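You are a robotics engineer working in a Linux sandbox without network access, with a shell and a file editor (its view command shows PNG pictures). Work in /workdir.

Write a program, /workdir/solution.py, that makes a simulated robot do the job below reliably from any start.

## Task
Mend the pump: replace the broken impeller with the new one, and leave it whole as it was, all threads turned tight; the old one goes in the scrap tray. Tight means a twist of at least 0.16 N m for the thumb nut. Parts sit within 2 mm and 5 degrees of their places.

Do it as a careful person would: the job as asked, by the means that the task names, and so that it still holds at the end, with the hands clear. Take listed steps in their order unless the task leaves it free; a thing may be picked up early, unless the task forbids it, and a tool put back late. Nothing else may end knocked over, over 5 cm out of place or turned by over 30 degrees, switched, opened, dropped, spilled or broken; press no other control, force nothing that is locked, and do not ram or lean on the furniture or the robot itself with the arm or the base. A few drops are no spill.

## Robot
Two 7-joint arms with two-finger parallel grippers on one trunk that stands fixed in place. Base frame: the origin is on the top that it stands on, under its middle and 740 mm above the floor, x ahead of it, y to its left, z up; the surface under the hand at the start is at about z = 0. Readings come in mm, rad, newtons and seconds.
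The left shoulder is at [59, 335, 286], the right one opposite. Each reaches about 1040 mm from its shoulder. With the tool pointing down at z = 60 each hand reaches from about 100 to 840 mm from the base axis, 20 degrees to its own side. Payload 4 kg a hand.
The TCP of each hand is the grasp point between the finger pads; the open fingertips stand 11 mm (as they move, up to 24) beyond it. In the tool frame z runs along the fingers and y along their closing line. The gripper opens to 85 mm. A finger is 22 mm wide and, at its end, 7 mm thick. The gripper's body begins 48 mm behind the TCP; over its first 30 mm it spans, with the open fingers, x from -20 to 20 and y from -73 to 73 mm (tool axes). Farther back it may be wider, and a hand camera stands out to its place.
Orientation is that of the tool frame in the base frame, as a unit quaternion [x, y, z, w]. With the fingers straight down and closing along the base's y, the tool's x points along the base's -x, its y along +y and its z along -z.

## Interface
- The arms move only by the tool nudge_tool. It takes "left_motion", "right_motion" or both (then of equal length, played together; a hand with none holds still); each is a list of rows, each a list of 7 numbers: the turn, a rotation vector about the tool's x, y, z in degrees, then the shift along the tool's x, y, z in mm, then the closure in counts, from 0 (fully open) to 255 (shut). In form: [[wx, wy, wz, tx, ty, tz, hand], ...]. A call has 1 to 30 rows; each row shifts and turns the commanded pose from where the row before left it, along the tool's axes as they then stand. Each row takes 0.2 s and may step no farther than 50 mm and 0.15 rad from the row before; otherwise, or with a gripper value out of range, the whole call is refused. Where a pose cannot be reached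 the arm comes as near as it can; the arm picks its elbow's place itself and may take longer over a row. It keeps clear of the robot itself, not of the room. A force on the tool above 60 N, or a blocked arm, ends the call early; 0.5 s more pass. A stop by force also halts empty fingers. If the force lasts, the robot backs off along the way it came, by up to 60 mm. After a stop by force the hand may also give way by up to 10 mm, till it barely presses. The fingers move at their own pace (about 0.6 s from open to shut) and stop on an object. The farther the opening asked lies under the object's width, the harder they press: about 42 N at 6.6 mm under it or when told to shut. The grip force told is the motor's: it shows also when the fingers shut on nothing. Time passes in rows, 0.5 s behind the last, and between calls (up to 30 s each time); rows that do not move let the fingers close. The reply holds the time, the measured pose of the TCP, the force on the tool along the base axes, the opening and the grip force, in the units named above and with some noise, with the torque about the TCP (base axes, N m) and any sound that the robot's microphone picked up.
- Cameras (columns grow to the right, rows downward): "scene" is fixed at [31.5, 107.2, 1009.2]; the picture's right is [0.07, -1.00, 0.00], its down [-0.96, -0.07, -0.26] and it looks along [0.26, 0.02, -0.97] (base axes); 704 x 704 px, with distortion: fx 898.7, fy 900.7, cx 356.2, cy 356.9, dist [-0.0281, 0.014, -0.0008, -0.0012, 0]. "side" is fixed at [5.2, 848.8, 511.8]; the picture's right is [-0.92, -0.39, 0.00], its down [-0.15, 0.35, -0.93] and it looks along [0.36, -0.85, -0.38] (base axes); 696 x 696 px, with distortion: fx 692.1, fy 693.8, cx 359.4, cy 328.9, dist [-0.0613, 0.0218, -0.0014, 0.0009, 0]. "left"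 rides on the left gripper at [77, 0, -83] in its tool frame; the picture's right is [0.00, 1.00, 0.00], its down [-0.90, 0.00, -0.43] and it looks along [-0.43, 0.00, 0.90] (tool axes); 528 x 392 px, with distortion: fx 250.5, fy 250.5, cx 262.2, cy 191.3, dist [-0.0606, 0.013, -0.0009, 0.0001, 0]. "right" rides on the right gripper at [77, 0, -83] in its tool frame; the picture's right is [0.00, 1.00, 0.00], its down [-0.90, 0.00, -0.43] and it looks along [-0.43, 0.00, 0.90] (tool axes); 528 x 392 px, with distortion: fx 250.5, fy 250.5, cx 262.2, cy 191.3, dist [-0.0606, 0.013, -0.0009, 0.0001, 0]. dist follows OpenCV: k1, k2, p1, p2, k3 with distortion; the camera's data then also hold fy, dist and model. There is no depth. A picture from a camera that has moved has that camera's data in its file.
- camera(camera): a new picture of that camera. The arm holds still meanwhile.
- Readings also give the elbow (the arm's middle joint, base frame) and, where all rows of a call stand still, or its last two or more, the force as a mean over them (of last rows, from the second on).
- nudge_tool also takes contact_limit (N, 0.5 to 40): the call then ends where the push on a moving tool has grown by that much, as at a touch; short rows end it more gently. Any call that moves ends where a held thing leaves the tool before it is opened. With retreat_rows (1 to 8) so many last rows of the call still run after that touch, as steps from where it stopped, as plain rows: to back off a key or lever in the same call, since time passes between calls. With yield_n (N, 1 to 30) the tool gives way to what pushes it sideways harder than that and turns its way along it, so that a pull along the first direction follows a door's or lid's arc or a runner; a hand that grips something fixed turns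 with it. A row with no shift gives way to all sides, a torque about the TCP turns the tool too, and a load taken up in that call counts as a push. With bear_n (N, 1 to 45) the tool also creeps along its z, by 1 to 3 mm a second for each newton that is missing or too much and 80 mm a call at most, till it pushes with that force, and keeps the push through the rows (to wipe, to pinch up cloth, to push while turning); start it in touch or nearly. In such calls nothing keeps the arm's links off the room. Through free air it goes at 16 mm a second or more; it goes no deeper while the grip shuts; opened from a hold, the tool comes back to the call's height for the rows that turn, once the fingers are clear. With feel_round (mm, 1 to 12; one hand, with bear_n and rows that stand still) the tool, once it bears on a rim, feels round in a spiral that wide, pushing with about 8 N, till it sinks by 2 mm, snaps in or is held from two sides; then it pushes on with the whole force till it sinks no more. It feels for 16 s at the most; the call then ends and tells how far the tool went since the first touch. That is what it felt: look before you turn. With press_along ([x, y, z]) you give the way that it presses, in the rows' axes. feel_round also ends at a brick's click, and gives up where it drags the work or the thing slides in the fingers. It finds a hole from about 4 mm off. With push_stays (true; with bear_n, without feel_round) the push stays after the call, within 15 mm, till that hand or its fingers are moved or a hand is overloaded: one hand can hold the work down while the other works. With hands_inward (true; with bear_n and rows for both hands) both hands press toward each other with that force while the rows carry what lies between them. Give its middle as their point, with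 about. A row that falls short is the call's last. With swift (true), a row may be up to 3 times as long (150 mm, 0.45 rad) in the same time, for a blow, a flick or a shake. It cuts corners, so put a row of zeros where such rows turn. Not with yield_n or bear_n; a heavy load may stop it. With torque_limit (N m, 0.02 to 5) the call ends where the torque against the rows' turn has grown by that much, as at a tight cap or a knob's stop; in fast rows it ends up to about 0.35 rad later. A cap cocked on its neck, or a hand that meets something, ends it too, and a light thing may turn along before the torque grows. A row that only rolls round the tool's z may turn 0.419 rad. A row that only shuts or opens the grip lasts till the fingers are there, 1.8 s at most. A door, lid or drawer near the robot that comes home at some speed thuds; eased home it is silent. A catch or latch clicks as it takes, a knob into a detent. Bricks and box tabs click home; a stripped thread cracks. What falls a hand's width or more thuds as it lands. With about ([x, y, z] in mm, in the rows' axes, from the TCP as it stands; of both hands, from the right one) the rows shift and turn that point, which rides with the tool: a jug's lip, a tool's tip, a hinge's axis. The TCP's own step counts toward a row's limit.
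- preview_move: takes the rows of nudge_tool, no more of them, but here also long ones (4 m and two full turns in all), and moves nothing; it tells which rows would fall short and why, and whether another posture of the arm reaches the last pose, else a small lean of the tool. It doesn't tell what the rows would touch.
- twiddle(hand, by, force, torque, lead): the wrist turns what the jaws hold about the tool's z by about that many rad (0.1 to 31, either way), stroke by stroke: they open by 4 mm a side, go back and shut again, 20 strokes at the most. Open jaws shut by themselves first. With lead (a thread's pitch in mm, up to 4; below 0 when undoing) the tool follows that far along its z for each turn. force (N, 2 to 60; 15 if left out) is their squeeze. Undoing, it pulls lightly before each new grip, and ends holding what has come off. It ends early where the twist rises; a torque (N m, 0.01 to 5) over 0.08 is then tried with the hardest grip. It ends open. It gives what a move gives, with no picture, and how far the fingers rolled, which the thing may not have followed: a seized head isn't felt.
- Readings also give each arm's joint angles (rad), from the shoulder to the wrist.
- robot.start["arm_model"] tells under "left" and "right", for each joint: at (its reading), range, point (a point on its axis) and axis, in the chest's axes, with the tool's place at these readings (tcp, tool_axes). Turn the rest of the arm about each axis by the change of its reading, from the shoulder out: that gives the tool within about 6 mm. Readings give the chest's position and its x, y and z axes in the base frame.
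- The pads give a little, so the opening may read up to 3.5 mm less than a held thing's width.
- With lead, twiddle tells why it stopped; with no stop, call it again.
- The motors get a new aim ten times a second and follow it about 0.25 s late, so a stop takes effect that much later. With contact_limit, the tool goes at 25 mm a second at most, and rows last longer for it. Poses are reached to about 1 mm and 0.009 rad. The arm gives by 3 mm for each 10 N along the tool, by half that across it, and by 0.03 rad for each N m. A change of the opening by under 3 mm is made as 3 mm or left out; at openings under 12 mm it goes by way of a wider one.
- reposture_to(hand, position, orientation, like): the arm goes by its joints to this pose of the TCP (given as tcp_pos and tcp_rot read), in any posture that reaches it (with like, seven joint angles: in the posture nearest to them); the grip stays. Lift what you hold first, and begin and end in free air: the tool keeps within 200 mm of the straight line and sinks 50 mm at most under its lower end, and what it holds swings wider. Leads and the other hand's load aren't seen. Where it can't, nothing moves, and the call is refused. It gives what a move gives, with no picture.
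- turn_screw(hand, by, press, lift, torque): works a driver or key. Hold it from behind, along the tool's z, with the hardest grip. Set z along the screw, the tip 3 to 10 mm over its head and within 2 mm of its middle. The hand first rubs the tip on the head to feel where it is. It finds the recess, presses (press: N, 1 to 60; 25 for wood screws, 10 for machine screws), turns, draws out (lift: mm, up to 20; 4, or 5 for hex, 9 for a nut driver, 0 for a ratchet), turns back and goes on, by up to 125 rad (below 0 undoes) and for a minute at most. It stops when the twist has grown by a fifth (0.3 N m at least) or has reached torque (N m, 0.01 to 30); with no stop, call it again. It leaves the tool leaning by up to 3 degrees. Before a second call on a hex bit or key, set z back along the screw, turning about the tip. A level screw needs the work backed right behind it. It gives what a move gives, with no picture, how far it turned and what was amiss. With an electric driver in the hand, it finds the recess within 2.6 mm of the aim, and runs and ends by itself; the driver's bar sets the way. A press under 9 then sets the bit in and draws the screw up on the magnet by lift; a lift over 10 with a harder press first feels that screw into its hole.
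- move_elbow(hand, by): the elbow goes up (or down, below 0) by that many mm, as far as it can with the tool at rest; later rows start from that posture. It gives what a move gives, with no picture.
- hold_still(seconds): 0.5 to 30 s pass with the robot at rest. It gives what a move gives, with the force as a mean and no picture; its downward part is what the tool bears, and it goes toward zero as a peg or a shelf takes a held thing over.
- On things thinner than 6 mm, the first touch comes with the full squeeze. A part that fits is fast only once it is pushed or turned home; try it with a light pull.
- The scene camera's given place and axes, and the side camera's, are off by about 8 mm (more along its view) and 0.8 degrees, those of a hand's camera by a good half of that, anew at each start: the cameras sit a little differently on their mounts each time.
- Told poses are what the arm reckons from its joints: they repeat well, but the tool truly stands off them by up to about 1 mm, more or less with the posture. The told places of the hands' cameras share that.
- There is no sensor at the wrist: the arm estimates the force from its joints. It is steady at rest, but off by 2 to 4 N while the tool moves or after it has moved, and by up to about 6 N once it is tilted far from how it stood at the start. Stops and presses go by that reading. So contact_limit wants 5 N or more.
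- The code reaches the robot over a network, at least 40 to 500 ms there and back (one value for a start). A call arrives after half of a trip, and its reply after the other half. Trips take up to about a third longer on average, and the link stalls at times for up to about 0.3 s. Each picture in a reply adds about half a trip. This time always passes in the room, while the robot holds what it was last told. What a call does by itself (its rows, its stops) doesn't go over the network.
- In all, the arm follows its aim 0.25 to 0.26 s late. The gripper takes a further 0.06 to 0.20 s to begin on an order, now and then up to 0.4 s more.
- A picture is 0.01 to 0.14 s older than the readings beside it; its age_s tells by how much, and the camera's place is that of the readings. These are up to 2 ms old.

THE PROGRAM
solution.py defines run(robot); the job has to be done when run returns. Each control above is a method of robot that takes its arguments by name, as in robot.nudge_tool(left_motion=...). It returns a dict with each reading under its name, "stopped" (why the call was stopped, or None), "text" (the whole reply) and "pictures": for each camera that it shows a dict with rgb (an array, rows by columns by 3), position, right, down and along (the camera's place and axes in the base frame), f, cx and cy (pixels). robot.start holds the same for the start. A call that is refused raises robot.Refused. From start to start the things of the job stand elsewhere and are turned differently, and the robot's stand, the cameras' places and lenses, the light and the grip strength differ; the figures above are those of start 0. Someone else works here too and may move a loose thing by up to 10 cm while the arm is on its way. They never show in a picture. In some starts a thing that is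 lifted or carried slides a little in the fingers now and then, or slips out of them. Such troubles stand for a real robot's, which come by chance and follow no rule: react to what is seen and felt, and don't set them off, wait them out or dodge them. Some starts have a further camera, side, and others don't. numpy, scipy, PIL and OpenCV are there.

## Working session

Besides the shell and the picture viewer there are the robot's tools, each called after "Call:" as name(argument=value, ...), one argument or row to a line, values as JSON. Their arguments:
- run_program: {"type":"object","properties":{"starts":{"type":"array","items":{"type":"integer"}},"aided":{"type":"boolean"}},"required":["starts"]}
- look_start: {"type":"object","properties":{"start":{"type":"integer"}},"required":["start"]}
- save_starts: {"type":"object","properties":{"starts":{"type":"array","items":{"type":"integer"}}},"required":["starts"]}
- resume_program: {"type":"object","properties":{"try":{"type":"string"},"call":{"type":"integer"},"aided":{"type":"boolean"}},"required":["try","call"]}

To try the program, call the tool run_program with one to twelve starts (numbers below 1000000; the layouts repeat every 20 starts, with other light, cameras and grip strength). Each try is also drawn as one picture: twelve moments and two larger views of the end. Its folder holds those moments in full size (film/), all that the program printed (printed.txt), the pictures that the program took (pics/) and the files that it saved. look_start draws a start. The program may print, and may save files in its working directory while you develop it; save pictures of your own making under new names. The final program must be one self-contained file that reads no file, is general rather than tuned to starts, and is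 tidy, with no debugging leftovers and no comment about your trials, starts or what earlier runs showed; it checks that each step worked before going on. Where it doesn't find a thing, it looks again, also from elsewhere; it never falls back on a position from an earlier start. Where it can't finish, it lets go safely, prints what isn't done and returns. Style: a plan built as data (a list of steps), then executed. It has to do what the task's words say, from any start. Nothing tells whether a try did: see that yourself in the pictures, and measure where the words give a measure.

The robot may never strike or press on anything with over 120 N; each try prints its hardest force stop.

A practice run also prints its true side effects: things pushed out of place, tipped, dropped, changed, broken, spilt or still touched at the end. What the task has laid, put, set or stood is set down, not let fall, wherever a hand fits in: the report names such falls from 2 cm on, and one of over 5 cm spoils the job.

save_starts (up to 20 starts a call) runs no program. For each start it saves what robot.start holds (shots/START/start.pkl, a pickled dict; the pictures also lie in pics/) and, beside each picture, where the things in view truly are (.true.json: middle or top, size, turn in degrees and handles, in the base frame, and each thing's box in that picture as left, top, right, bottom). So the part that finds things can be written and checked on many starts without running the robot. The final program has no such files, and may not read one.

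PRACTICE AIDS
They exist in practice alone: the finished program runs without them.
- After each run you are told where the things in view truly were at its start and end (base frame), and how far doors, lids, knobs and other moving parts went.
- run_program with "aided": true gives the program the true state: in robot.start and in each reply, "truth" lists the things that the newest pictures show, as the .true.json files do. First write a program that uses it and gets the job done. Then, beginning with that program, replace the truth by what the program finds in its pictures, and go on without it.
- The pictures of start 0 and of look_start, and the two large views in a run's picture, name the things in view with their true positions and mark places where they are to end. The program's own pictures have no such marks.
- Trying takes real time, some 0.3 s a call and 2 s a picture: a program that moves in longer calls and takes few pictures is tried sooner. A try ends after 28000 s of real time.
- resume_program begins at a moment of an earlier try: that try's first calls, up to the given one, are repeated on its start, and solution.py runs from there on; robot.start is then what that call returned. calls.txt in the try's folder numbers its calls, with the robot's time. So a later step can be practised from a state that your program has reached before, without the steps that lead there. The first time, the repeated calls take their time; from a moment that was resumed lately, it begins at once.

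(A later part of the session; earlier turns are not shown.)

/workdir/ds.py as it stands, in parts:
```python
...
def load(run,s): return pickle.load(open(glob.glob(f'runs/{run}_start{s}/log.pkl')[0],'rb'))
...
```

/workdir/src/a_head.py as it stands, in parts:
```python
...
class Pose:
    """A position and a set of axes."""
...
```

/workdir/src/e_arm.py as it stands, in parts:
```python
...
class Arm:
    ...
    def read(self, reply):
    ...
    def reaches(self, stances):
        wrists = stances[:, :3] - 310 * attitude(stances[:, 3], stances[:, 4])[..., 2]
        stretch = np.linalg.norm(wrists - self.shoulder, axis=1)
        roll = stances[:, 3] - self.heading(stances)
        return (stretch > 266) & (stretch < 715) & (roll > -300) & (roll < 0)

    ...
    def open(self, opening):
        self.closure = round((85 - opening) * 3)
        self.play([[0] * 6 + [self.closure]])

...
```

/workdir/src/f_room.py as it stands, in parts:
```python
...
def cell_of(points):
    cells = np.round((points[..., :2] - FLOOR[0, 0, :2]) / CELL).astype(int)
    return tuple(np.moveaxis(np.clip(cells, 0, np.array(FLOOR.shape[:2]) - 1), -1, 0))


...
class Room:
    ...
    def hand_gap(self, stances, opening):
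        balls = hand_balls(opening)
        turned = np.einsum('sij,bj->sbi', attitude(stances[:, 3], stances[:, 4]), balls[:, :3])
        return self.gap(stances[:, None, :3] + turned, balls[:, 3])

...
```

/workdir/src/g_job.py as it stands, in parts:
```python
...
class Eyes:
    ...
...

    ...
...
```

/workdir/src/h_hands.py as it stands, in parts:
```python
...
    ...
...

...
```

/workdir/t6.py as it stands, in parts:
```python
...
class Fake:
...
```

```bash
CARRY = 152                 # what travels at this height clears the pump
BOARD_TOP, TRAY_FLOOR = 22, 4
LOOKOUTS = [(400, -190, 320, 0, -20), (380, 110, 320, 0, -20), (270, -30, 320, 0, -20),
            (270, -230, 320, -90, -20), (240, 150, 320, -90, -20), (200, -90, 320, -90, -20)]
SECOND_TRIES = [(0, 0), (0, 0), (1.2, 0), (-1.2, 0), (0, 1.2), (0, -1.2), (2.2, 0), (-2.2, 0)]


def apart(first, second):
    """How much two poses differ, in mm or degrees."""
    return max(np.linalg.norm(first.xy - second.xy), abs(wrap(first.yaw - second.yaw)))


def upright(pose, z):
    return Pose([*pose.xy, z], yaw=pose.yaw)


def in_reach(xy):
    return 60 < xy[0] < 480 and -380 < xy[1] < 320


class Eyes:
    """Looking and getting about: knows where things are, and keeps the hand clear of them."""

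    def __init__(self, robot):
        self.robot = robot
        self.arm = Arm(robot, 'right')
        self.lens, self.mat = Lens(), None
        self.bare = np.zeros(FLOOR.shape[:2], bool)
        self.pump = self.tray = None
        self.loose = {}                                         # part: its pose, if off the pump
        self.turns = {nut: THREAD_TURNS for nut in NUTS}        # how far each nut is screwed on
        self.held, self.hold = None, None                       # a part, and its pose in the tool frame

    # ------------------------------------------------------------ what is where

    def seat_of(self, part, z=None):
        if z is None:
            z = part.seat[2] + PITCH * (THREAD_TURNS - self.turns.get(part, THREAD_TURNS))
        return self.pump * Pose([*part.seat[:2], z])

    def pose_of(self, part):
        if part is self.held:
            return self.arm.tool * self.hold
        return self.loose.get(part) or self.seat_of(part)

    def ground(self, xy):
        """The height of what a thing that lies here rests on."""
        for pose, shape, z in ((self.pump, BOARD, BOARD_TOP), (self.tray, TRAY, TRAY_FLOOR)):
            if pose and (np.abs(pose.inverse()([*xy, 0])[:2]) < shape.pieces[0].max(axis=0)[:2]).all():
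                return z
        return 0

    def room(self, less=(), more=()):
        things = [(self.pump, BOARD), (self.tray, TRAY)]
        things += [(pose, part.shape) for part, pose in self.loose.items() if part is not self.held]
        solids = [solid for pose, shape in things if pose and pose not in less for solid in shape.solids(pose)]
        return Room(self.bare, solids + list(more))

    def claim(self, shape, pose):
        """Take the ground under a known thing off the map of unknown clutter."""
        for piece in shape.pieces:
            self.bare |= footprint(pose(piece), grow=3)

    # ------------------------------------------------------------ getting about

    def travel(self, goal):
        """Go up, across and down to a stance, by way of the middle if the hand can't turn on the way."""
        arm, room = self.arm, self.room()
        here, goal = arm.stance, arm.unwound(goal)
        below = here[2] - self.pose_of(self.held).pos[2] if self.held else 25
        up, over = (stance + UP * max(0, CARRY + below - stance[2]) for stance in (here, goal))
        middle = [290, np.clip((here[1] + goal[1]) / 2, -200, 100), max(up[2], over[2])]
        ways = [up, over], [up, np.r_[middle, here[3:]], np.r_[middle, goal[3:]], over]
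        way = max(ways, key=lambda way: min(room.hand_gap(between(way)[:-1 or None], arm.width).min(initial=3), 3))
        arm.move(*way, goal)
        if np.abs(arm.stance - goal).max() > 4:
            arm.settle(goal)

    def rate(self, stances, opening, room):
        """How good each stance is; -inf where it is out of reach or the hand has no room."""
        gap = room.hand_gap(stances, opening)
        roll = np.abs(stances[:, 3] - self.arm.heading(stances) + 140)
        merit = np.minimum(gap, 18) - roll / 30 - 2 * np.abs(stances[:, 4])
        return np.where(self.arm.reaches(stances) & (gap > 2), merit, -np.inf)

    def look(self):
        arm = self.arm
        picture = self.robot.camera(camera=arm.side)['pictures'][arm.side]
        view = View(picture, self.lens, self.mat, [arm.tool(solid) for solid in finger_solids(arm.width)])
        if self.pump:
            self.bare |= bare_mat(view)
        return view

    def look_down(self, xy, z=225, yaw=-90):
        """A view from over a place, or from as near to that as the hand has room."""
        wish = np.array([*xy, z, yaw, 0])
        changes = [(0, 0, rise, turn, 0) for rise in (0, 40, 80) for turn in range(-180, 180, 30)]
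        stances = self.arm.unwound(wish + sorted(changes, key=lambda change: change[2] + abs(change[3])))
        fine = self.arm.reaches(stances) & (self.room().hand_gap(stances, self.arm.width) > 15)
        self.travel(stances[fine][0] if fine.any() else LOOKOUTS[2])
        return self.look()

    def looks_around(self, xy):
        """Views from ever farther from a place."""
        yield self.look_down(xy, 225, self.arm.stance[3])
        yield self.look_down(xy, 260, self.arm.stance[3] + 120)
        for stance in sorted(LOOKOUTS, key=lambda stance: np.linalg.norm(stance[:2] - xy)):
            self.travel(stance)
            yield self.look()

    def past_hand(self, view):
        return view.behind(self.held.shape.solids(self.pose_of(self.held))) if self.held else view

    # ------------------------------------------------------------ finding things

    def survey(self):
        """Find the pump, measure the camera against it, and then find the tray and the new impeller."""
        self.pump, views, boards = None, [], []
        for stance in LOOKOUTS:
            self.travel(stance)
            views.append(self.look())
            self.mat = np.median([view.mat for view in views], axis=0)
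            self.bare |= bare_mat(views[-1])
            boards += [fit([BOARD], found.pose, views[-1:], (30, 30, 15, 1, 1, 10))
                       for found in search(BOARD, views[-1], 0, in_reach)[:2]]
            if len(views) >= 3 and any(found.support > 0.6 and found.count > 100 for found in boards):
                break
        else:
            raise Trouble('the pump is not to be seen')
        pump = upright(max(boards, key=lambda found: found.count * found.support).pose, 0)
        views = self.calibrate(pump, views)
        self.bare = np.any([bare_mat(view) for view in views], axis=0)
        self.claim(BOARD, self.pump)
        self.tray = self.seek('the tray', TRAY, self.pump.xy, views)
        self.loose[NEW_IMPELLER] = self.seek('the new impeller', IMPELLER, self.pump.xy, views)

    def calibrate(self, pump, far):
        near = [self.look_down(pump.xy + (0, aside), z, yaw)
                for aside, z, yaw in ((40, 220, -10), (-40, 250, -70), (40, 235, -130), (-30, 220, -190))]
        give, lens_give = (30, 30, 0, 0, 0, 10), (5, 5, 10, 0.5, 0.5, 0.5, 0.6)
        pump = match_outline(BOARD, pump, near[0], 40, range(-6, 7, 3))[1]
        pump = fit([BOARD], pump, near, give, (16, 10, 6), lens_give).pose
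        pump = max((pump, pump.nudged(turn=(0, 0, 180))),
                   key=lambda pose: sum(match_outline(THREE_NUTS, pose, view, 12, [0])[0] for view in near))
        pump = fit([BOARD, THREE_NUTS], pump, near, give, (12, 8, 5, 3), lens_give).pose
        pump = fit([BOARD, THREE_NUTS], pump, near + far, give, (6, 4, 3, 2, 2), lens_give).pose
        if min(fit([BOARD, THREE_NUTS], pump, [view], (0.5,) * 3 + (0,) * 3, (2,)).support for view in near) < 0.6:
            self.lens.adjust(np.zeros(7))
            raise Trouble('the views of the pump do not agree')
        self.pump = pump
        return far + near

    def seek(self, name, shape, near, views=(), taken=()):
        """Search for a thing in these views and then in new ones, starting near a place."""
        def candidates(view):
            for z in (0,) if shape in (BOARD, TRAY) else (0, BOARD_TOP, TRAY_FLOOR):
                def allowed(xy):
                    return (in_reach(xy) and (shape in (BOARD, TRAY) or self.ground(xy) == z)
                            and all(np.linalg.norm(xy - other) > 15 for other in taken))
                yield from (found for found in search(shape, view, z, allowed)
                            if found.support > 0.6 and allowed(found.pose.xy))

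        for batch in chain([views], ([self.past_hand(view)] for view in self.looks_around(near))):
            found = [found for view in batch for found in candidates(view)]
            if found:
                pose = max(found, key=lambda found: found.count * found.support ** 2).pose
                self.claim(shape, pose)
                return pose
        raise Trouble(f'{name} is not to be seen')

    def sight_pump(self, view):
        """Measure the pump in this view, or else find it again. Tells whether it was where expected."""
        found = fit([BOARD], upright(self.pump, 0), [self.past_hand(view)], (2, 2, 0.4, 0, 0, 1.5), (6, 3, 2, 2))
        if found.support > 0.6 and found.count > 60:
            self.pump = upright(found.pose, 0)
            return True
        pump = self.seek('the pump', BOARD, self.pump.xy, [self.past_hand(view)])
        self.pump = Pose(pump.pos, yaw=self.pump.yaw + wrap(pump.yaw - self.pump.yaw, 180))
        return False

    def sight(self, part, view):
        """Measure a part in this view, or else find it again. Tells whether it was where expected."""
        if part not in self.loose:
            return self.sight_pump(view)
        before = self.loose[part]
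        found = settle_on(part.shape, before, view, 14)
        if found and found.support > 0.55:
            self.loose[part] = found.pose
            return True
        others = [pose.xy for other, pose in self.loose.items() if other is not part]
        pose = self.seek(f'the {part.name}', part.shape, before.xy, [view], others)
        period = part.shape.period
        self.loose[part] = Pose(pose.pos, yaw=before.yaw + (period and wrap(pose.yaw - before.yaw, period)))
        return False

    def sight_tray(self, view):
        view = self.past_hand(view)
        found = settle_on(TRAY, self.tray, view, 10)
        there = found and found.support > 0.5 and found.count > 40
        self.tray = found.pose if there else self.seek('the tray', TRAY, self.tray.xy, [view])
        return there

    def seated(self, part, view):
        """Whether the view shows the part in its place on the pump."""
        if not self.sight_pump(view):
            return False
        seat = self.seat_of(part)
        found = fit([part.shape], seat, [view], (0.3, 0.3, 2, 0, 0, 0), (4, 2, 2))
        return found.support > 0.35 and np.linalg.norm(found.pose.pos - seat.pos) < 2.5


EOF
cat > src/h_hands.py <<'EOF'
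class Job(Eyes):
    """The steps of the repair. Each can be tried again from wherever it was left."""

    def get_ready(self):
        left, right = Arm(self.robot, 'left'), self.arm
        high = left.stance + UP * (410 - left.stance[2])
        left.move(high, np.r_[left.shoulder[:2] + (210, 105), high[2:]], climb=25)
        right.move(right.stance + UP * (410 - right.stance[2]), climb=25)
        right.read(self.robot.reposture_to(
            hand='right', position=[380, -150, 400], like=[0.6, 0.25, -0.05, 1.4, 0, 1.5, 0.6],
            orientation=Rotation.from_matrix(attitude(-90, 0)).as_quat().tolist()))

    # ------------------------------------------------------------ taking hold

    def grasps(self, part, pose, yaws, lean=0):
        """Stances that hold a part which stands at this pose."""
        yaws = np.asarray(yaws, float)
        leans = np.full(len(yaws), float(lean))
        tips = pose([0, 0, part.grip + 11 * abs(np.sin(np.radians(lean)))])
        return self.arm.unwound(np.c_[tips - fingertip(part.width) * attitude(yaws, leans)[..., 2], yaws, leans])

    def best_grasp(self, part, for_seat=False):
        """The best way to take a part; with for_seat, one in which it can also be put in its place."""
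        pose = self.pose_of(part)
        yaws = pose.yaw + np.add.outer(part.jaws, (90, 270)).ravel()
        leans = range(-30, 31, 5) if part in self.loose and not for_seat else [0]
        stances = np.concatenate([self.grasps(part, pose, yaws, lean) for lean in leans])
        merit = self.rate(stances, part.opening, self.room(less=[pose if part in self.loose else self.pump]))
        if for_seat:
            seat, room = self.seat_of(part), self.room(less=[self.pump])
            merit += [self.rate(self.grasps(part, seat, yaw + seat.yaw - pose.yaw + np.arange(0, 360, part.key)),
                                part.opening, room).max() for yaw in yaws]
        return stances[merit.argmax()] if np.isfinite(merit).any() else None

    def reach_for(self, part, choose):
        """Bring the open fingers round a part, in the grasp that choose gives, looking twice on the way."""
        arm = self.arm
        for _ in range(5):
            grasp, planned = choose(), self.pose_of(part)
            if grasp is None:
                return False
            on_part = planned.inverse() * tool_of(grasp)
            if abs(arm.width - part.opening) > 3:
                self.travel(arm.stance + UP * max(0, CARRY + 25 - arm.stance[2]))
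                arm.open(part.opening)
            self.travel(grasp + UP * 95)
            for rise in (part.shape.height - part.grip + 10, None):
                if not self.sight(part, self.look()) or apart(planned, self.pose_of(part)) > 6:
                    break
                grasp = arm.unwound(stance_of(self.pose_of(part) * on_part))
                if rise:
                    arm.move(grasp + UP * (rise + 35))
                    arm.lower(grasp + UP * rise, push=8, climb=5)
            else:
                arm.settle(grasp + UP * (part.shape.height - part.grip + 4))
                if arm.lower(grasp) > 3.5:
                    raise Trouble(f'the fingers do not go round the {part.name}')
                return True
        raise Trouble(f'the {part.name} does not stay put')

    def take_hold(self, part):
        """Note how the part that the fingers are shut on sits in them."""
        if abs(self.arm.width - part.width) > 4:
            raise Trouble(f'the fingers have not got the {part.name}')
        pose = self.pose_of(part)
        found = fit([part.shape], pose, [self.look()], (2, 2, 0.2, 0, 0, 3 * bool(part.shape.period)))
        self.held, self.hold = part, self.arm.tool.inverse() * (found.pose if found.support > 0.4 else pose)

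    def check_hold(self, view):
        """See how far the held part has slid in the fingers; tells the height of its foot."""
        shape, pose = self.held.shape, self.pose_of(self.held)
        give = (0, 0, 2, 0, 0, 1 * bool(shape.period))
        found = max((fit([shape], pose.nudged((0, 0, -slide)), [view], give, (3, 2))
                     for slide in (0, 3, 6, 9, -3)), key=lambda found: found.count)
        if found.support > 0.4:
            self.hold = self.arm.tool.inverse() * found.pose
        return self.pose_of(self.held).pos[2]

    def pick(self, part, for_seat=False):
        """Take a part and lift it clear; False if there is no such grasp."""
        if not self.reach_for(part, lambda: self.best_grasp(part, for_seat)):
            return False
        self.arm.shut()
        self.take_hold(part)
        rise = 5 if part in self.loose else part.mouth - part.seat[2] + 5
        self.loose[part] = self.pose_of(part)
        self.arm.move(self.arm.stance + UP * rise, climb=4)
        return True

    # ------------------------------------------------------------ setting down

    def holding_at(self, pose):
        """The stance that brings the held part to this pose."""
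        return self.arm.unwound(stance_of(pose * self.hold.inverse()))

    def free_place(self):
        """A pose on the bare mat, near the pump, with room for the held part and the hand."""
        part = self.held
        kept = [pose(cylinder(60, 0, 20)) for other, pose in self.loose.items()
                if other is NEW_IMPELLER and other is not part]
        room = self.room(more=kept)
        places = FLOOR[::4, ::4].reshape(-1, 3)
        places = places[(places[:, 0] > 110) & (places[:, 0] < BACK) & (np.abs(places[:, 1] + 40) < 290)]
        from_shoulder = np.linalg.norm((places - self.arm.shoulder)[:, :2], axis=1)
        places = places[from_shoulder > 280]
        options = []
        for yaw in range(0, 360, 30):
            stances = self.arm.unwound(self.holding_at(Pose(yaw=yaw)) + np.c_[places, np.zeros((len(places), 2))])
            gap = room.shape_gap(part.shape, yaw, places)
            merit = (np.where(gap > 8, np.minimum(gap, 22), -np.inf) + self.rate(stances, part.opening, room)
                     - np.linalg.norm(places - self.pump.pos, axis=1) / 15
                     - np.abs(stances[:, 3] - self.arm.stance[3]) / 60)
            options.append((merit.max(), Pose(places[merit.argmax()], yaw=yaw)))
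        merit, pose = max(options, key=lambda option: option[0])
        if not np.isfinite(merit):
            raise Trouble(f'there is no room for the {part.name}')
        return pose

    def set_down(self, pose):
        """Stand the held part at a pose, by touch, and see that it stands there."""
        arm, part = self.arm, self.held
        self.travel(self.holding_at(pose) + UP * 65)
        self.check_hold(self.look())
        arm.lower(self.holding_at(pose) + UP * 12, push=8, climb=5)
        arm.lower(self.holding_at(pose) - UP * 5)
        if self.check_hold(self.look()) > pose.pos[2] + 10:
            self.bare &= ~footprint(pose(part.shape.pieces[0]), grow=6)
            raise Trouble(f'something is under the {part.name}')
        self.loose[part] = upright(self.pose_of(part), pose.pos[2])
        self.let_go()
        arm.move(arm.stance + UP * 50)
        if not self.sight(part, self.look()):
            raise Trouble(f'the {part.name} did not stay where it was set down')

    def let_go(self):
        part, self.held = self.held, None
        self.arm.open(part.opening)
        self.arm.move(self.arm.stance + UP * (part.shape.height - part.grip + 8), climb=6)

    # ------------------------------------------------------------ putting in place

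    def fetch(self, part):
        """Take a part so that it can go on the pump; if it lies badly for that, move it first."""
        for _ in range(2):
            if self.pick(part, for_seat=True):
                return
            if not self.pick(part):
                break
            self.set_down(self.free_place())
        raise Trouble(f'the hand cannot get at the {part.name}')

    def line_up(self, part, turn):
        """Hold the part just above its place, measuring both afresh on the way."""
        for _ in range(4):
            for z in (CARRY, part.mouth + 10):
                goal = self.holding_at(self.seat_of(part, z).nudged(turn=(0, 0, turn)))
                if z == CARRY:
                    self.travel(goal)
                else:
                    self.arm.lower(goal, push=8, climb=5)
                view = self.look()
                self.check_hold(view)
                if not self.sight_pump(view):
                    break
            else:
                return
        raise Trouble('the pump does not stay put')

    def guide_in(self, part, depth, turn):
        """Bring the held part down its place until its foot rests at this height."""
        arm = self.arm
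        for aside in SECOND_TRIES:
            self.line_up(part, turn)
            shift = np.r_[arm.tool.axes[:2, :2] @ aside, 0]
            arm.settle(self.holding_at(self.seat_of(part, part.mouth + 4).nudged(shift, (0, 0, turn))))
            arm.lower(self.holding_at(self.seat_of(part, depth - 5).nudged(shift, (0, 0, turn))), part.push)
            if arm.stopped and abs(self.check_hold(self.look()) - depth) < 2:
                return
            arm.move(arm.stance + UP * (part.mouth + 6 - self.pose_of(part).pos[2]), climb=4)
        raise Trouble(f'the {part.name} does not go in')

    def check_seat(self, part):
        for view in islice(self.looks_around(self.pump.xy), 3):
            if self.seated(part, view):
                return
        self.loose[part] = self.seat_of(part)
        raise Trouble(f'the {part.name} is not seen in its place')

    def take_off(self, part):
        if not self.pick(part):
            raise Trouble(f'the hand cannot get at the {part.name}')
        self.set_down(self.free_place())

    def scrap(self, part):
        if not self.pick(part):
            raise Trouble(f'the hand cannot get at the {part.name}')
        for _ in range(4):
            poses = [Pose([*self.tray.xy, TRAY_FLOOR], yaw=yaw) for yaw in range(0, 360, 15)]
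            merit = self.rate(np.array([self.holding_at(pose) for pose in poses]), part.opening,
                              self.room(less=[self.tray]))
            if not np.isfinite(merit).any():
                raise Trouble('the hand cannot get at the tray')
            pose = poses[merit.argmax()]
            self.travel(self.holding_at(pose) + UP * 100)
            if self.sight_tray(self.look()) and np.linalg.norm(self.tray.xy - pose.xy) < 5:
                return self.set_down(pose)
        raise Trouble('the tray does not stay put')

    def put_on(self, part):
        self.fetch(part)
        turns = np.arange(0, 360, part.key)
        stances = np.array([self.holding_at(self.seat_of(part).nudged(turn=(0, 0, turn))) for turn in turns])
        merit = self.rate(stances, part.opening, self.room(less=[self.pump]))
        merit -= np.abs(stances[:, 3] - self.arm.stance[3]) / 60
        self.guide_in(part, part.seat[2], turns[merit.argmax()])
        del self.loose[part]
        self.let_go()
        self.check_seat(part)

    # ------------------------------------------------------------ the thumb nuts

    def stroke_range(self, nut):
        """The least and the greatest yaw between which the hand has room to turn on a nut."""
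        stances = self.grasps(nut, self.seat_of(nut), np.arange(0, 360, 4))
        stances = stances[np.argsort(stances[:, 3])]
        clear = self.arm.reaches(stances) & (self.room(less=[self.pump]).hand_gap(stances, nut.opening) > 5)
        runs, count = ndimage.label(clear)
        yaws = max((stances[runs == run, 3] for run in range(1, count + 1)), key=len, default=[])
        if len(yaws) < 5:
            raise Trouble(f'the hand has no room to turn {nut.name}')
        spare = max(0, yaws[-1] - yaws[0] - 200) / 2
        return yaws[0] + spare, yaws[-1] - spare

    def reach_for_nut(self, nut, end):
        """Bring the open fingers round a nut on its stud, at one end of their range."""
        self.reach_for(nut, lambda: self.grasps(nut, self.seat_of(nut), [self.stroke_range(nut)[end]])[0])
        return self.stroke_range(nut)

    def roll_back(self, nut, yaw):
        """Let go of a nut and roll to where the next stroke starts."""
        self.arm.open(nut.opening)
        self.arm.move(self.grasps(nut, self.seat_of(nut), [yaw])[0])

    def run_nut(self, nut, turns, start, span):
        """Turn a nut stroke by stroke until it is so many turns on its stud."""
        while abs(turns - self.turns[nut]) > 0.02:
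            angle = np.clip(360 * (turns - self.turns[nut]), -span, span)
            self.arm.shut()
            self.arm.screw(angle, torque_limit=0.6 if angle < 0 else 0.4)
            self.turns[nut] += (start - self.arm.stance[3]) / 360
            if self.arm.stopped:
                raise Trouble(f'{nut.name} does not turn')
            self.roll_back(nut, start)

    def unscrew(self, nut):
        if nut in self.loose:
            return self.take_off(nut)
        arm = self.arm
        low, high = self.reach_for_nut(nut, end=0)
        self.run_nut(nut, min(0.7, self.turns[nut]), low, high - low)
        span = min(high - low, 120)
        while self.turns[nut] > -2:
            arm.twiddle(-span, force=15)
            if arm.gripping:
                self.turns[nut] = 0
                self.loose[nut] = Pose(arm.tool([0, 0, fingertip(nut.width) + nut.grip]))
                self.take_hold(nut)
                return self.set_down(self.free_place())
            self.turns[nut] -= span / 360
            self.roll_back(nut, low)
        raise Trouble(f'{nut.name} does not come off')

    def caught(self, span):
        """Give the held nut its first stroke under a light push, and try it with a light pull."""
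        arm = self.arm
        arm.move(arm.stance - UP * 1.5)
        arm.screw(span)
        before = arm.stance[2]
        arm.play([[0, 0, 0, 0, 0, -2, SHUT]] * 2)
        risen = arm.stance[2] - before
        arm.play([[0, 0, 0, 0, 0, 2.5, SHUT]])
        return risen < 1.6

    def screw_on(self, nut):
        if nut in self.loose:
            self.turns[nut] = 0
            self.fetch(nut)
            low, high = self.stroke_range(nut)
            for _ in range(3):
                turn = high - self.holding_at(self.seat_of(nut))[3]
                self.guide_in(nut, self.seat_of(nut).pos[2], turn)
                if self.caught(min(high - low, 120)):
                    break
            else:
                raise Trouble(f'{nut.name} does not catch')
            self.turns[nut] = min(high - low, 120) / 360
            self.held = None
            del self.loose[nut]
            self.roll_back(nut, high)
        else:
            low, high = self.reach_for_nut(nut, end=1)
        self.run_nut(nut, THREAD_TURNS - 0.4, high, high - low)
        self.check_seat(nut)

    def tighten(self, nut):
        low, high = self.reach_for_nut(nut, end=1)
        span = min(high - low, 120)
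        for _ in range(int(1000 / span)):
            self.arm.twiddle(span, force=20, torque=TIGHT)
            if 'rose to the torque' in self.arm.stopped:
                self.turns[nut] = THREAD_TURNS
                return
            self.roll_back(nut, high)
        raise Trouble(f'{nut.name} does not get tight')

    # ------------------------------------------------------------ ending

    def check_work(self):
        view = self.look_down(self.pump.xy)
        if not all(self.seated(part, view) for part in NUTS):
            for nut in NUTS:
                self.check_seat(nut)
        self.sight_tray(self.look_down(self.tray.xy))
        self.sight(OLD_IMPELLER, self.look())
        if self.ground(self.loose[OLD_IMPELLER].xy) != TRAY_FLOOR:
            self.scrap(OLD_IMPELLER)

    def stand_clear(self):
        self.travel(LOOKOUTS[2])

    def recover(self):
        """After trouble: set down what is held, or note where it fell, and lift the open hand."""
        arm, part = self.arm, self.held
        if part and arm.gripping:
            return self.set_down(self.free_place())
        if part:
            self.loose[part] = upright(self.pose_of(part), self.ground(self.pose_of(part).xy))
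            self.held = None
        if arm.closure == SHUT:
            arm.open(part.opening if part else arm.width + 8)
        arm.move(arm.stance + UP * max(0, CARRY + 25 - arm.stance[2]), climb=8)


EOF
cat > src/i_plan.py <<'EOF'
# ---------------------------------------------------------------- the plan

STACK = [CLAMP_RING, PUMP_HOUSING, COIN_TRAP, LOCK_CAP]

PLAN = [
    ('move the arms to where they work', Job.get_ready),
    ('find the pump, the tray and the new impeller', Job.survey),
    *[(f'unscrew {nut.name}', Job.unscrew, nut) for nut in NUTS],
    *[(f'take off the {part.name}', Job.take_off, part) for part in STACK],
    ('put the broken impeller in the scrap tray', Job.scrap, OLD_IMPELLER),
    *[(f'put on the {part.name}', Job.put_on, part) for part in [NEW_IMPELLER, *reversed(STACK)]],
    *[(f'screw on {nut.name}', Job.screw_on, nut) for nut in reversed(NUTS)],
    *[(f'tighten {nut.name}', Job.tighten, nut) for nut in NUTS],
    *[(f'try that {nut.name} is still tight', Job.tighten, nut) for nut in NUTS],
    ('look the work over', Job.check_work),
    ('take the hand away', Job.stand_clear),
]


def attempt(robot, words, action, *things):
    try:
        action(*things)
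    except (Trouble, robot.Refused) as trouble:
        print(f'Could not {words}: {trouble}')
        return False
    return True


def carry_out(job, words, action, *things):
    """Try a step a few times, getting the hand free after each failure."""
    for _ in range(4):
        if attempt(job.robot, words, action, job, *things):
            return True
        any(attempt(job.robot, 'get the hand free', job.recover) for _ in range(3))
    return False


def run(robot):
    job = Job(robot)
    for number, step in enumerate(PLAN):
        if not carry_out(job, *step):
            print('Not done:', '; '.join(words for words, *_ in PLAN[number:]))
            return
    print('The pump is mended.')
EOF
sed -i 's/^from dataclasses import dataclass, field$/from dataclasses import dataclass, field\nfrom itertools import chain, islice/' src/a_head.py
sed -i 's/^@dataclass$/@dataclass(eq=False)/' src/b_shapes.py
sed -i 's/\[a-d\]_/[a-i]_/' vis.py
cat > t6.py <<'EOF'
from vis import *
import time,sys
class Fake:
    def __init__(s,st): s.start=pickle.load(open(f'shots/{st}/start.pkl','rb'))
ims=[]
for st in S16:
    t0=time.time(); L=load('016',st); j=Job(Fake(st)); V=[e for e in L if e['tag']=='survey']; C=[e for e in L if e['tag']=='calib']
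    q=V+C
    def travel(goal):
        j.e=q.pop(0); j.arm.tool=Pose(j.e['pos'],j.e['axes']); j.arm.width=j.e['width']
    j.travel=travel
    class R: 
        def camera(s,camera): return dict(pictures=dict(right=j.e['pic']))
    j.robot=R()
    try: j.survey()
    except Exception as e: print(st,'FAIL',repr(e)); continue
    T=lambda n:[t for e in V+C for t in truth(e,n)][-1]
    print(st,round(time.time()-t0,1),'pump',j.pump.xy-T('pump motor')['centre'][:2],round(wrap(j.pump.yaw-T('pump motor')['yaw']),1),'tray',j.tray.xy-T('scrap tray')['centre'][:2],'imp',j.loose[NEW_IMPELLER].xy-T('new impeller')['centre'][:2],round(wrap(j.loose[NEW_IMPELLER].yaw-T('new impeller')['yaw'],60)),j.lens.errors)
    im=np.where(j.bare[...,None],(90,120,90),(30,30,30)).astype(np.uint8)
    out=[]
    try:
        print('    ranges',[np.round(j.stroke_range(n)) for n in NUTS],'imp',j.best_grasp(NEW_IMPELLER),j.best_grasp(NEW_IMPELLER,True))
        for p in NUTS+STACK:
            g=j.best_grasp(p); j.arm.tool=tool_of(g); j.arm.stance=g; j.hold=j.arm.tool.inverse()*j.pose_of(p); j.held=p
            j.loose[p]=j.free_place(); j.held=None
        print('    refit',[j.best_grasp(p,True) is not None for p in [NEW_IMPELLER]+STACK+NUTS],j.best_grasp(NEW_IMPELLER) is not None, j.best_grasp(OLD_IMPELLER))
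    except Trouble as e: print('   ',e)
    for sh,P,c in [(BOARD,j.pump,(60,130,200)),(TRAY,j.tray,(0,220,220))]+[(p.shape,P,(255,120,0) if p is NEW_IMPELLER else (255,255,255)) for p,P in j.loose.items()]:
        for s in sh.solids(P): im[footprint(s)]=c
    for s in ROBOT: im[footprint(s)]=(0,0,160)
    ims.append(np.ascontiguousarray(im[::-1,::-1]))
mont(ims,4,'v/a.png',1.3,S16)
EOF
python t6.py
```

```text
1 4.8 pump [-0.69 -0.38] -0.1 tray [-0.15 -0.66] imp [-0.49 -0.5 ] 0 [-1.02  3.76  3.72 -0.65  0.21 -0.45  0.24]
    ranges [array([-136.,   36.]), array([-200.,   -0.]), array([-200.,   -0.])] imp [ 122.51  -39.5    25.63 -169.5     0.  ] [ 122.51  -39.5    25.63 -169.5     0.  ]
    refit [True, True, True, True, True, True, True, True] True [320.31 -49.38  97.63 -68.05   0.  ]
2 4.5 pump [-0.2 -1.1] 0.2 tray [ 1.02 -0.69] imp [ 0.7  -0.87] 1 [ 1.72  5.7   0.27 -0.03  0.19  0.24  0.28]
    ranges [array([-144.,   44.]), array([-196.,    4.]), array([-192.,    8.])] imp [ 136.7   -58.87   25.63 -204.      0.  ] [ 136.7   -58.87   25.63 -204.      0.  ]
    refit [True, True, True, True, True, True, True, True] True [329.8   21.9   97.63 -70.76   0.  ]
3 4.0 pump [0.11 0.05] -0.2 tray [-0.02 -0.44] imp [ 0.26 -0.02] 0 [ 2.07  3.55 -0.2  -0.55 -0.38  0.01  0.06]
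    ranges [array([-212.,  -12.]), array([-196.,    4.]), array([-200.,   -0.])] imp None None
    refit [False, True, True, True, True, True, True, True] False [ 274.11 -106.95   97.63  -54.18    0.  ]
4 3.8 pump [-0.01 -0.16] -0.5 tray [0.18 0.73] imp [ 0.53 -1.48] 0 [ 4.13 -2.21 -2.09 -0.3   0.21 -0.08  0.27]
    ranges [array([-200.,    0.]), array([-188.,   12.]), array([-180.,   20.])] imp [ 361.53 -227.48   25.63 -109.5     0.  ] [ 361.53 -227.48   25.63 -109.5     0.  ]
    refit [True, True, True, True, True, True, True, True] True [201.99 -82.16  97.63 -91.51   0.  ]
5 4.1 pump [-0.58 -1.06] -0.4 tray [-0.58 -0.83] imp [-1.19 -1.33] 0 [-1.44 -2.56 15.45  0.25  0.15  0.    0.43]
    ranges [array([-196.,    4.]), array([-188.,   12.]), array([-180.,   20.])] imp [362.81 151.67  25.63 -81.     0.  ] [362.81 151.67  25.63 -81.     0.  ]
    refit [True, True, True, True, True, True, True, True] True [204.42 -53.06  97.63 -95.39   0.  ]
6 3.8 pump [-0.53 -0.1 ] 0.4 tray [ 0.35 -0.3 ] imp [-0.94 -0.75] 0 [-6.81 -0.05 -1.32  0.18  0.02  0.01  0.12]
    ranges [array([-184.,   16.]), array([-180.,   20.]), array([-216.,  -36.])] imp [ 311.06 -222.75   25.63 -141.      0.  ] [ 311.06 -222.75   25.63 -141.      0.  ]
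    refit [True, True, True, True, True, True, True, True] True [170.47  -6.1   97.63 -89.57   0.  ]
7 3.8 pump [ 0.58 -0.45] 0.3 tray [0.76 0.13] imp [ 0.51 -0.12] 0 [ 4.46 -5.58  9.34  0.41 -0.58  0.48  0.17]
    ranges [array([-192.,    8.]), array([-180.,   20.]), array([-180.,   20.])] imp [ 266.32 -203.78   26.51 -169.5     5.  ] None
    refit [False, True, True, True, True, True, True, True] True [187.58 -55.45  97.63 -54.73   0.  ]
10 4.0 pump [-0.4  0. ] 0.1 tray [ 0.02 -0.37] imp [-0.62  0.6 ] 0 [ 5.07  2.52 -4.36 -0.25  0.49  0.24  0.25]
    ranges [array([-208.,   -8.]), array([-192.,    8.]), array([-196.,    4.])] imp [ 141.52 -146.94   27.76  -91.5    15.  ] None
    refit [False, True, True, True, True, True, True, True] True [281.6  -60.    97.63 -47.89   0.  ]
11 3.9 pump [-0.25 -0.45] -0.2 tray [-0.41 -1.65] imp [ 0.56 -0.63] 0 [ 2.21 -2.03 -0.18 -0.33  0.1   0.65  0.51]
    ranges [array([-40.,  16.]), array([-156.,   32.]), array([-224.,  -24.])] imp [ 119.54 -202.22   28.3  -109.5    25.  ] None
    refit [False, True, True, True, True, True, True, True] True [ 366.75 -189.45   97.63  -60.18    0.  ]
12 3.9 pump [-0.87 -0.15] 0.6 tray [ 1.26 -0.65] imp [-1.03 -0.69] 2 [-4.02  1.98  5.25 -0.04  0.06  0.09  0.52]
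    ranges [array([-64.,  32.]), array([-204.,   -4.]), array([-208.,   -8.])] imp [180.97  -3.69  25.63 -82.5    0.  ] [180.97  -3.69  25.63 -82.5    0.  ]
    refit [True, True, True, True, True, True, True, True] True [363.13 -69.15  97.63 -60.44   0.  ]
18 3.9 pump [-0.03 -0.19] 0.0 tray [-0.17  0.35] imp [-0.5  -0.12] 0 [ 2.55  2.13 -3.44 -1.04  0.19  0.64  0.3 ]
    ranges [array([-204.,   -4.]), array([-188.,   12.]), array([-196.,    4.])] imp [ 390.5   119.88   25.63 -115.5     0.  ] [ 390.5   119.88   25.63 -115.5     0.  ]
    refit [True, True, True, True, True, True, True, True] True [ 226.97 -100.19   97.63  -33.      0.  ]
19 4.3 pump [-0.15 -0.1 ] 0.2 tray [-0.09  0.  ] imp [ 0.61 -0.18] 0 [ 1.34 -0.09 -1.03  0.16  0.03 -0.48  0.32]
    ranges [array([-204.,   -4.]), array([-192.,    8.]), array([-192.,    8.])] imp [388.61 -56.18  25.63 -99.     0.  ] [388.61 -56.18  25.63 -99.     0.  ]
    refit [True, True, True, True, True, True, True, True] True [237.85 -91.1   97.63 -56.82   0.  ]
```

View /workdir/v/a.png

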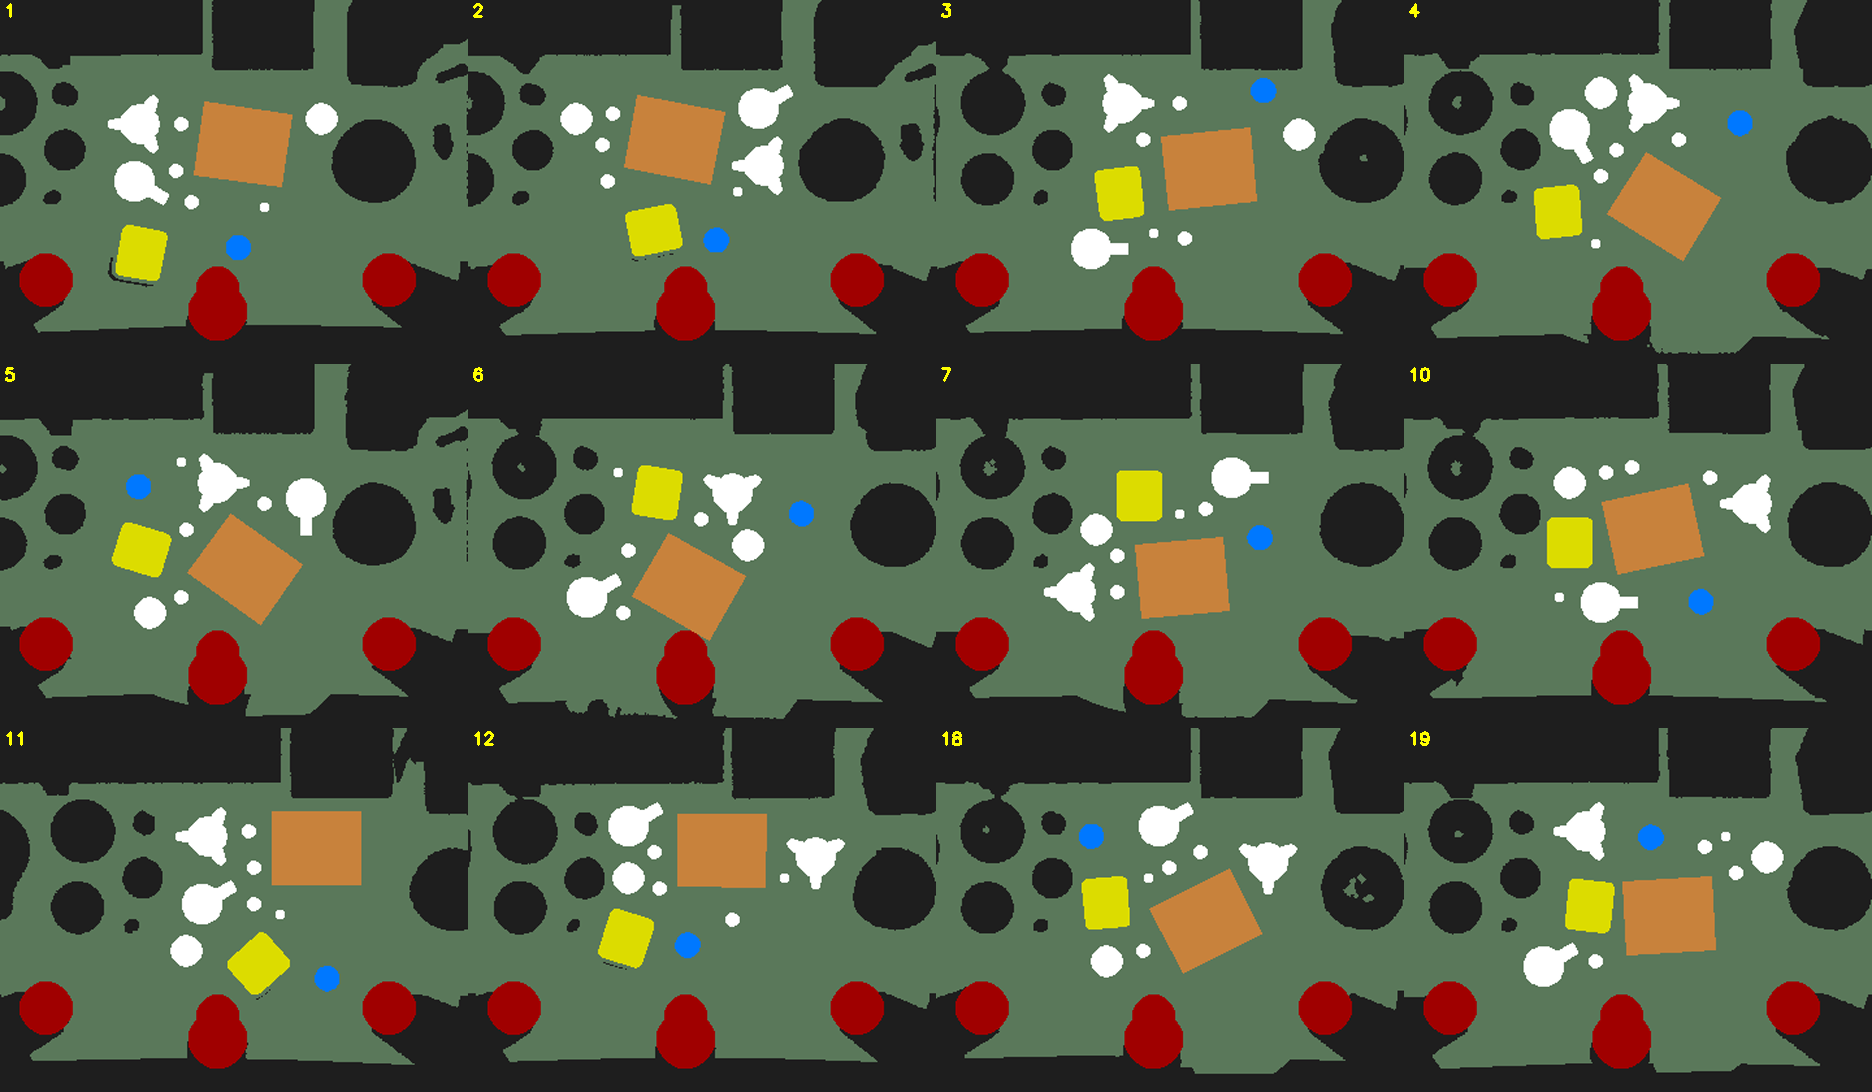

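```bash
cd /workdir; cat > t7.py <<'EOF'
exec(open('t6.py').read().split('ims=[]')[0])
st=3
L=load('016',st); j=Job(Fake(st)); q=[e for e in L if e['tag']=='survey']+[e for e in L if e['tag']=='calib']
def travel(goal):
    j.e=q.pop(0); j.arm.tool=Pose(j.e['pos'],j.e['axes']); j.arm.width=j.e['width']
j.travel=travel
class R: 
    def camera(s,camera): return dict(pictures=dict(right=j.e['pic']))
j.robot=R(); j.survey(); P=j.loose[NEW_IMPELLER]; print(P.pos,P.yaw,j.pump.pos); room=j.room(less=[P])
print([ (FLOOR[i,cell_of(P.pos)[1],0],bool(j.bare[i,cell_of(P.pos)[1]])) for i in range(220,230)])
yaws=P.yaw+np.arange(0,360,15)
print(np.round(j.grasps(NEW_IMPELLER,P,yaws)[:,3]).astype(int))
for lean in range(-30,31,5):
    s=j.grasps(NEW_IMPELLER,P,yaws,lean); print(lean,np.where(j.arm.reaches(s),np.round(room.hand_gap(s,52)),-99).astype(int))
EOF
python t7.py
```

```text
[ 424.26 -211.02    0.  ] 3.000000000000001 [ 274.11 -106.95    0.  ]
[(np.float64(450.0), True), (np.float64(452.5), True), (np.float64(455.0), True), (np.float64(457.5), True), (np.float64(460.0), True), (np.float64(462.5), True), (np.float64(465.0), False), (np.float64(467.5), False), (np.float64(470.0), False), (np.float64(472.5), False)]
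[   3   18   33   48 -297 -282 -267 -252 -237 -222 -207 -192 -177 -162 -147 -132 -117 -102  -87  -72  -57  -42  -27  -12]
-30 [-50 -50 -99 -99 -99 -99 -16 -12  -3  -7  -8 -99 -99 -99 -99 -99  -5 -16 -25 -28 -45 -46 -50 -50]
-25 [-50 -50 -99 -99 -99 -99 -16 -12 -10 -15 -20 -23 -99 -99 -99 -12  -7 -16 -16 -27 -46 -50 -50 -50]
-20 [-50 -50 -99 -99 -99 -99 -16 -15 -15 -25 -30 -33 -34 -33 -26 -18 -10 -16 -16 -32 -50 -50 -50 -50]
-15 [-50 -50 -99 -99 -99 -99 -16 -16 -23 -32 -34 -34 -34 -34 -34 -28 -15 -16 -16 -29 -44 -50 -50 -50]
-10 [-50 -50 -99 -99 -99 -99 -16 -16 -28 -34 -34 -34 -34 -34 -34 -34 -21 -16 -16 -24 -34 -41 -49 -50]
-5 [-31 -31 -99 -99 -99 -99 -16 -17 -34 -34 -34 -34 -34 -34 -34 -34 -28 -16 -16 -16 -21 -26 -29 -31]
0 [-11 -11 -99 -99 -99 -99 -16 -16 -34 -34 -36 -36 -36 -36 -35 -34 -33 -16 -16 -16 -16 -11 -11 -11]
5 [  9   7 -99 -99 -99 -99 -16 -17 -32 -36 -36 -36 -36 -36 -36 -36 -34 -16 -16 -16 -15 -10  -5   8]
10 [ 19  16 -99 -99 -99 -99 -16 -24 -36 -41 -49 -50 -50 -50 -44 -36 -35 -16 -16 -16 -10 -18 -10   4]
15 [ 12  20 -99 -99 -99 -99 -16 -29 -44 -50 -50 -50 -50 -50 -50 -49 -37 -24 -16 -16  -7 -25 -15  -9]
20 [  9  23 -99 -99 -99 -16 -16 -32 -50 -50 -50 -50 -50 -50 -50 -50 -48 -29 -16 -15  -7 -30 -18 -14]
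25 [-99 -99 -99 -99 -99 -16 -16 -27 -46 -50 -50 -50 -50 -50 -50 -50 -50 -31 -16 -12  -7 -34 -20 -21]
30 [-99 -99 -99 -99 -99 -16 -25 -35 -45 -46 -50 -50 -50 -50 -50 -50 -50 -35 -16 -12  -9 -34 -21 -99]
```

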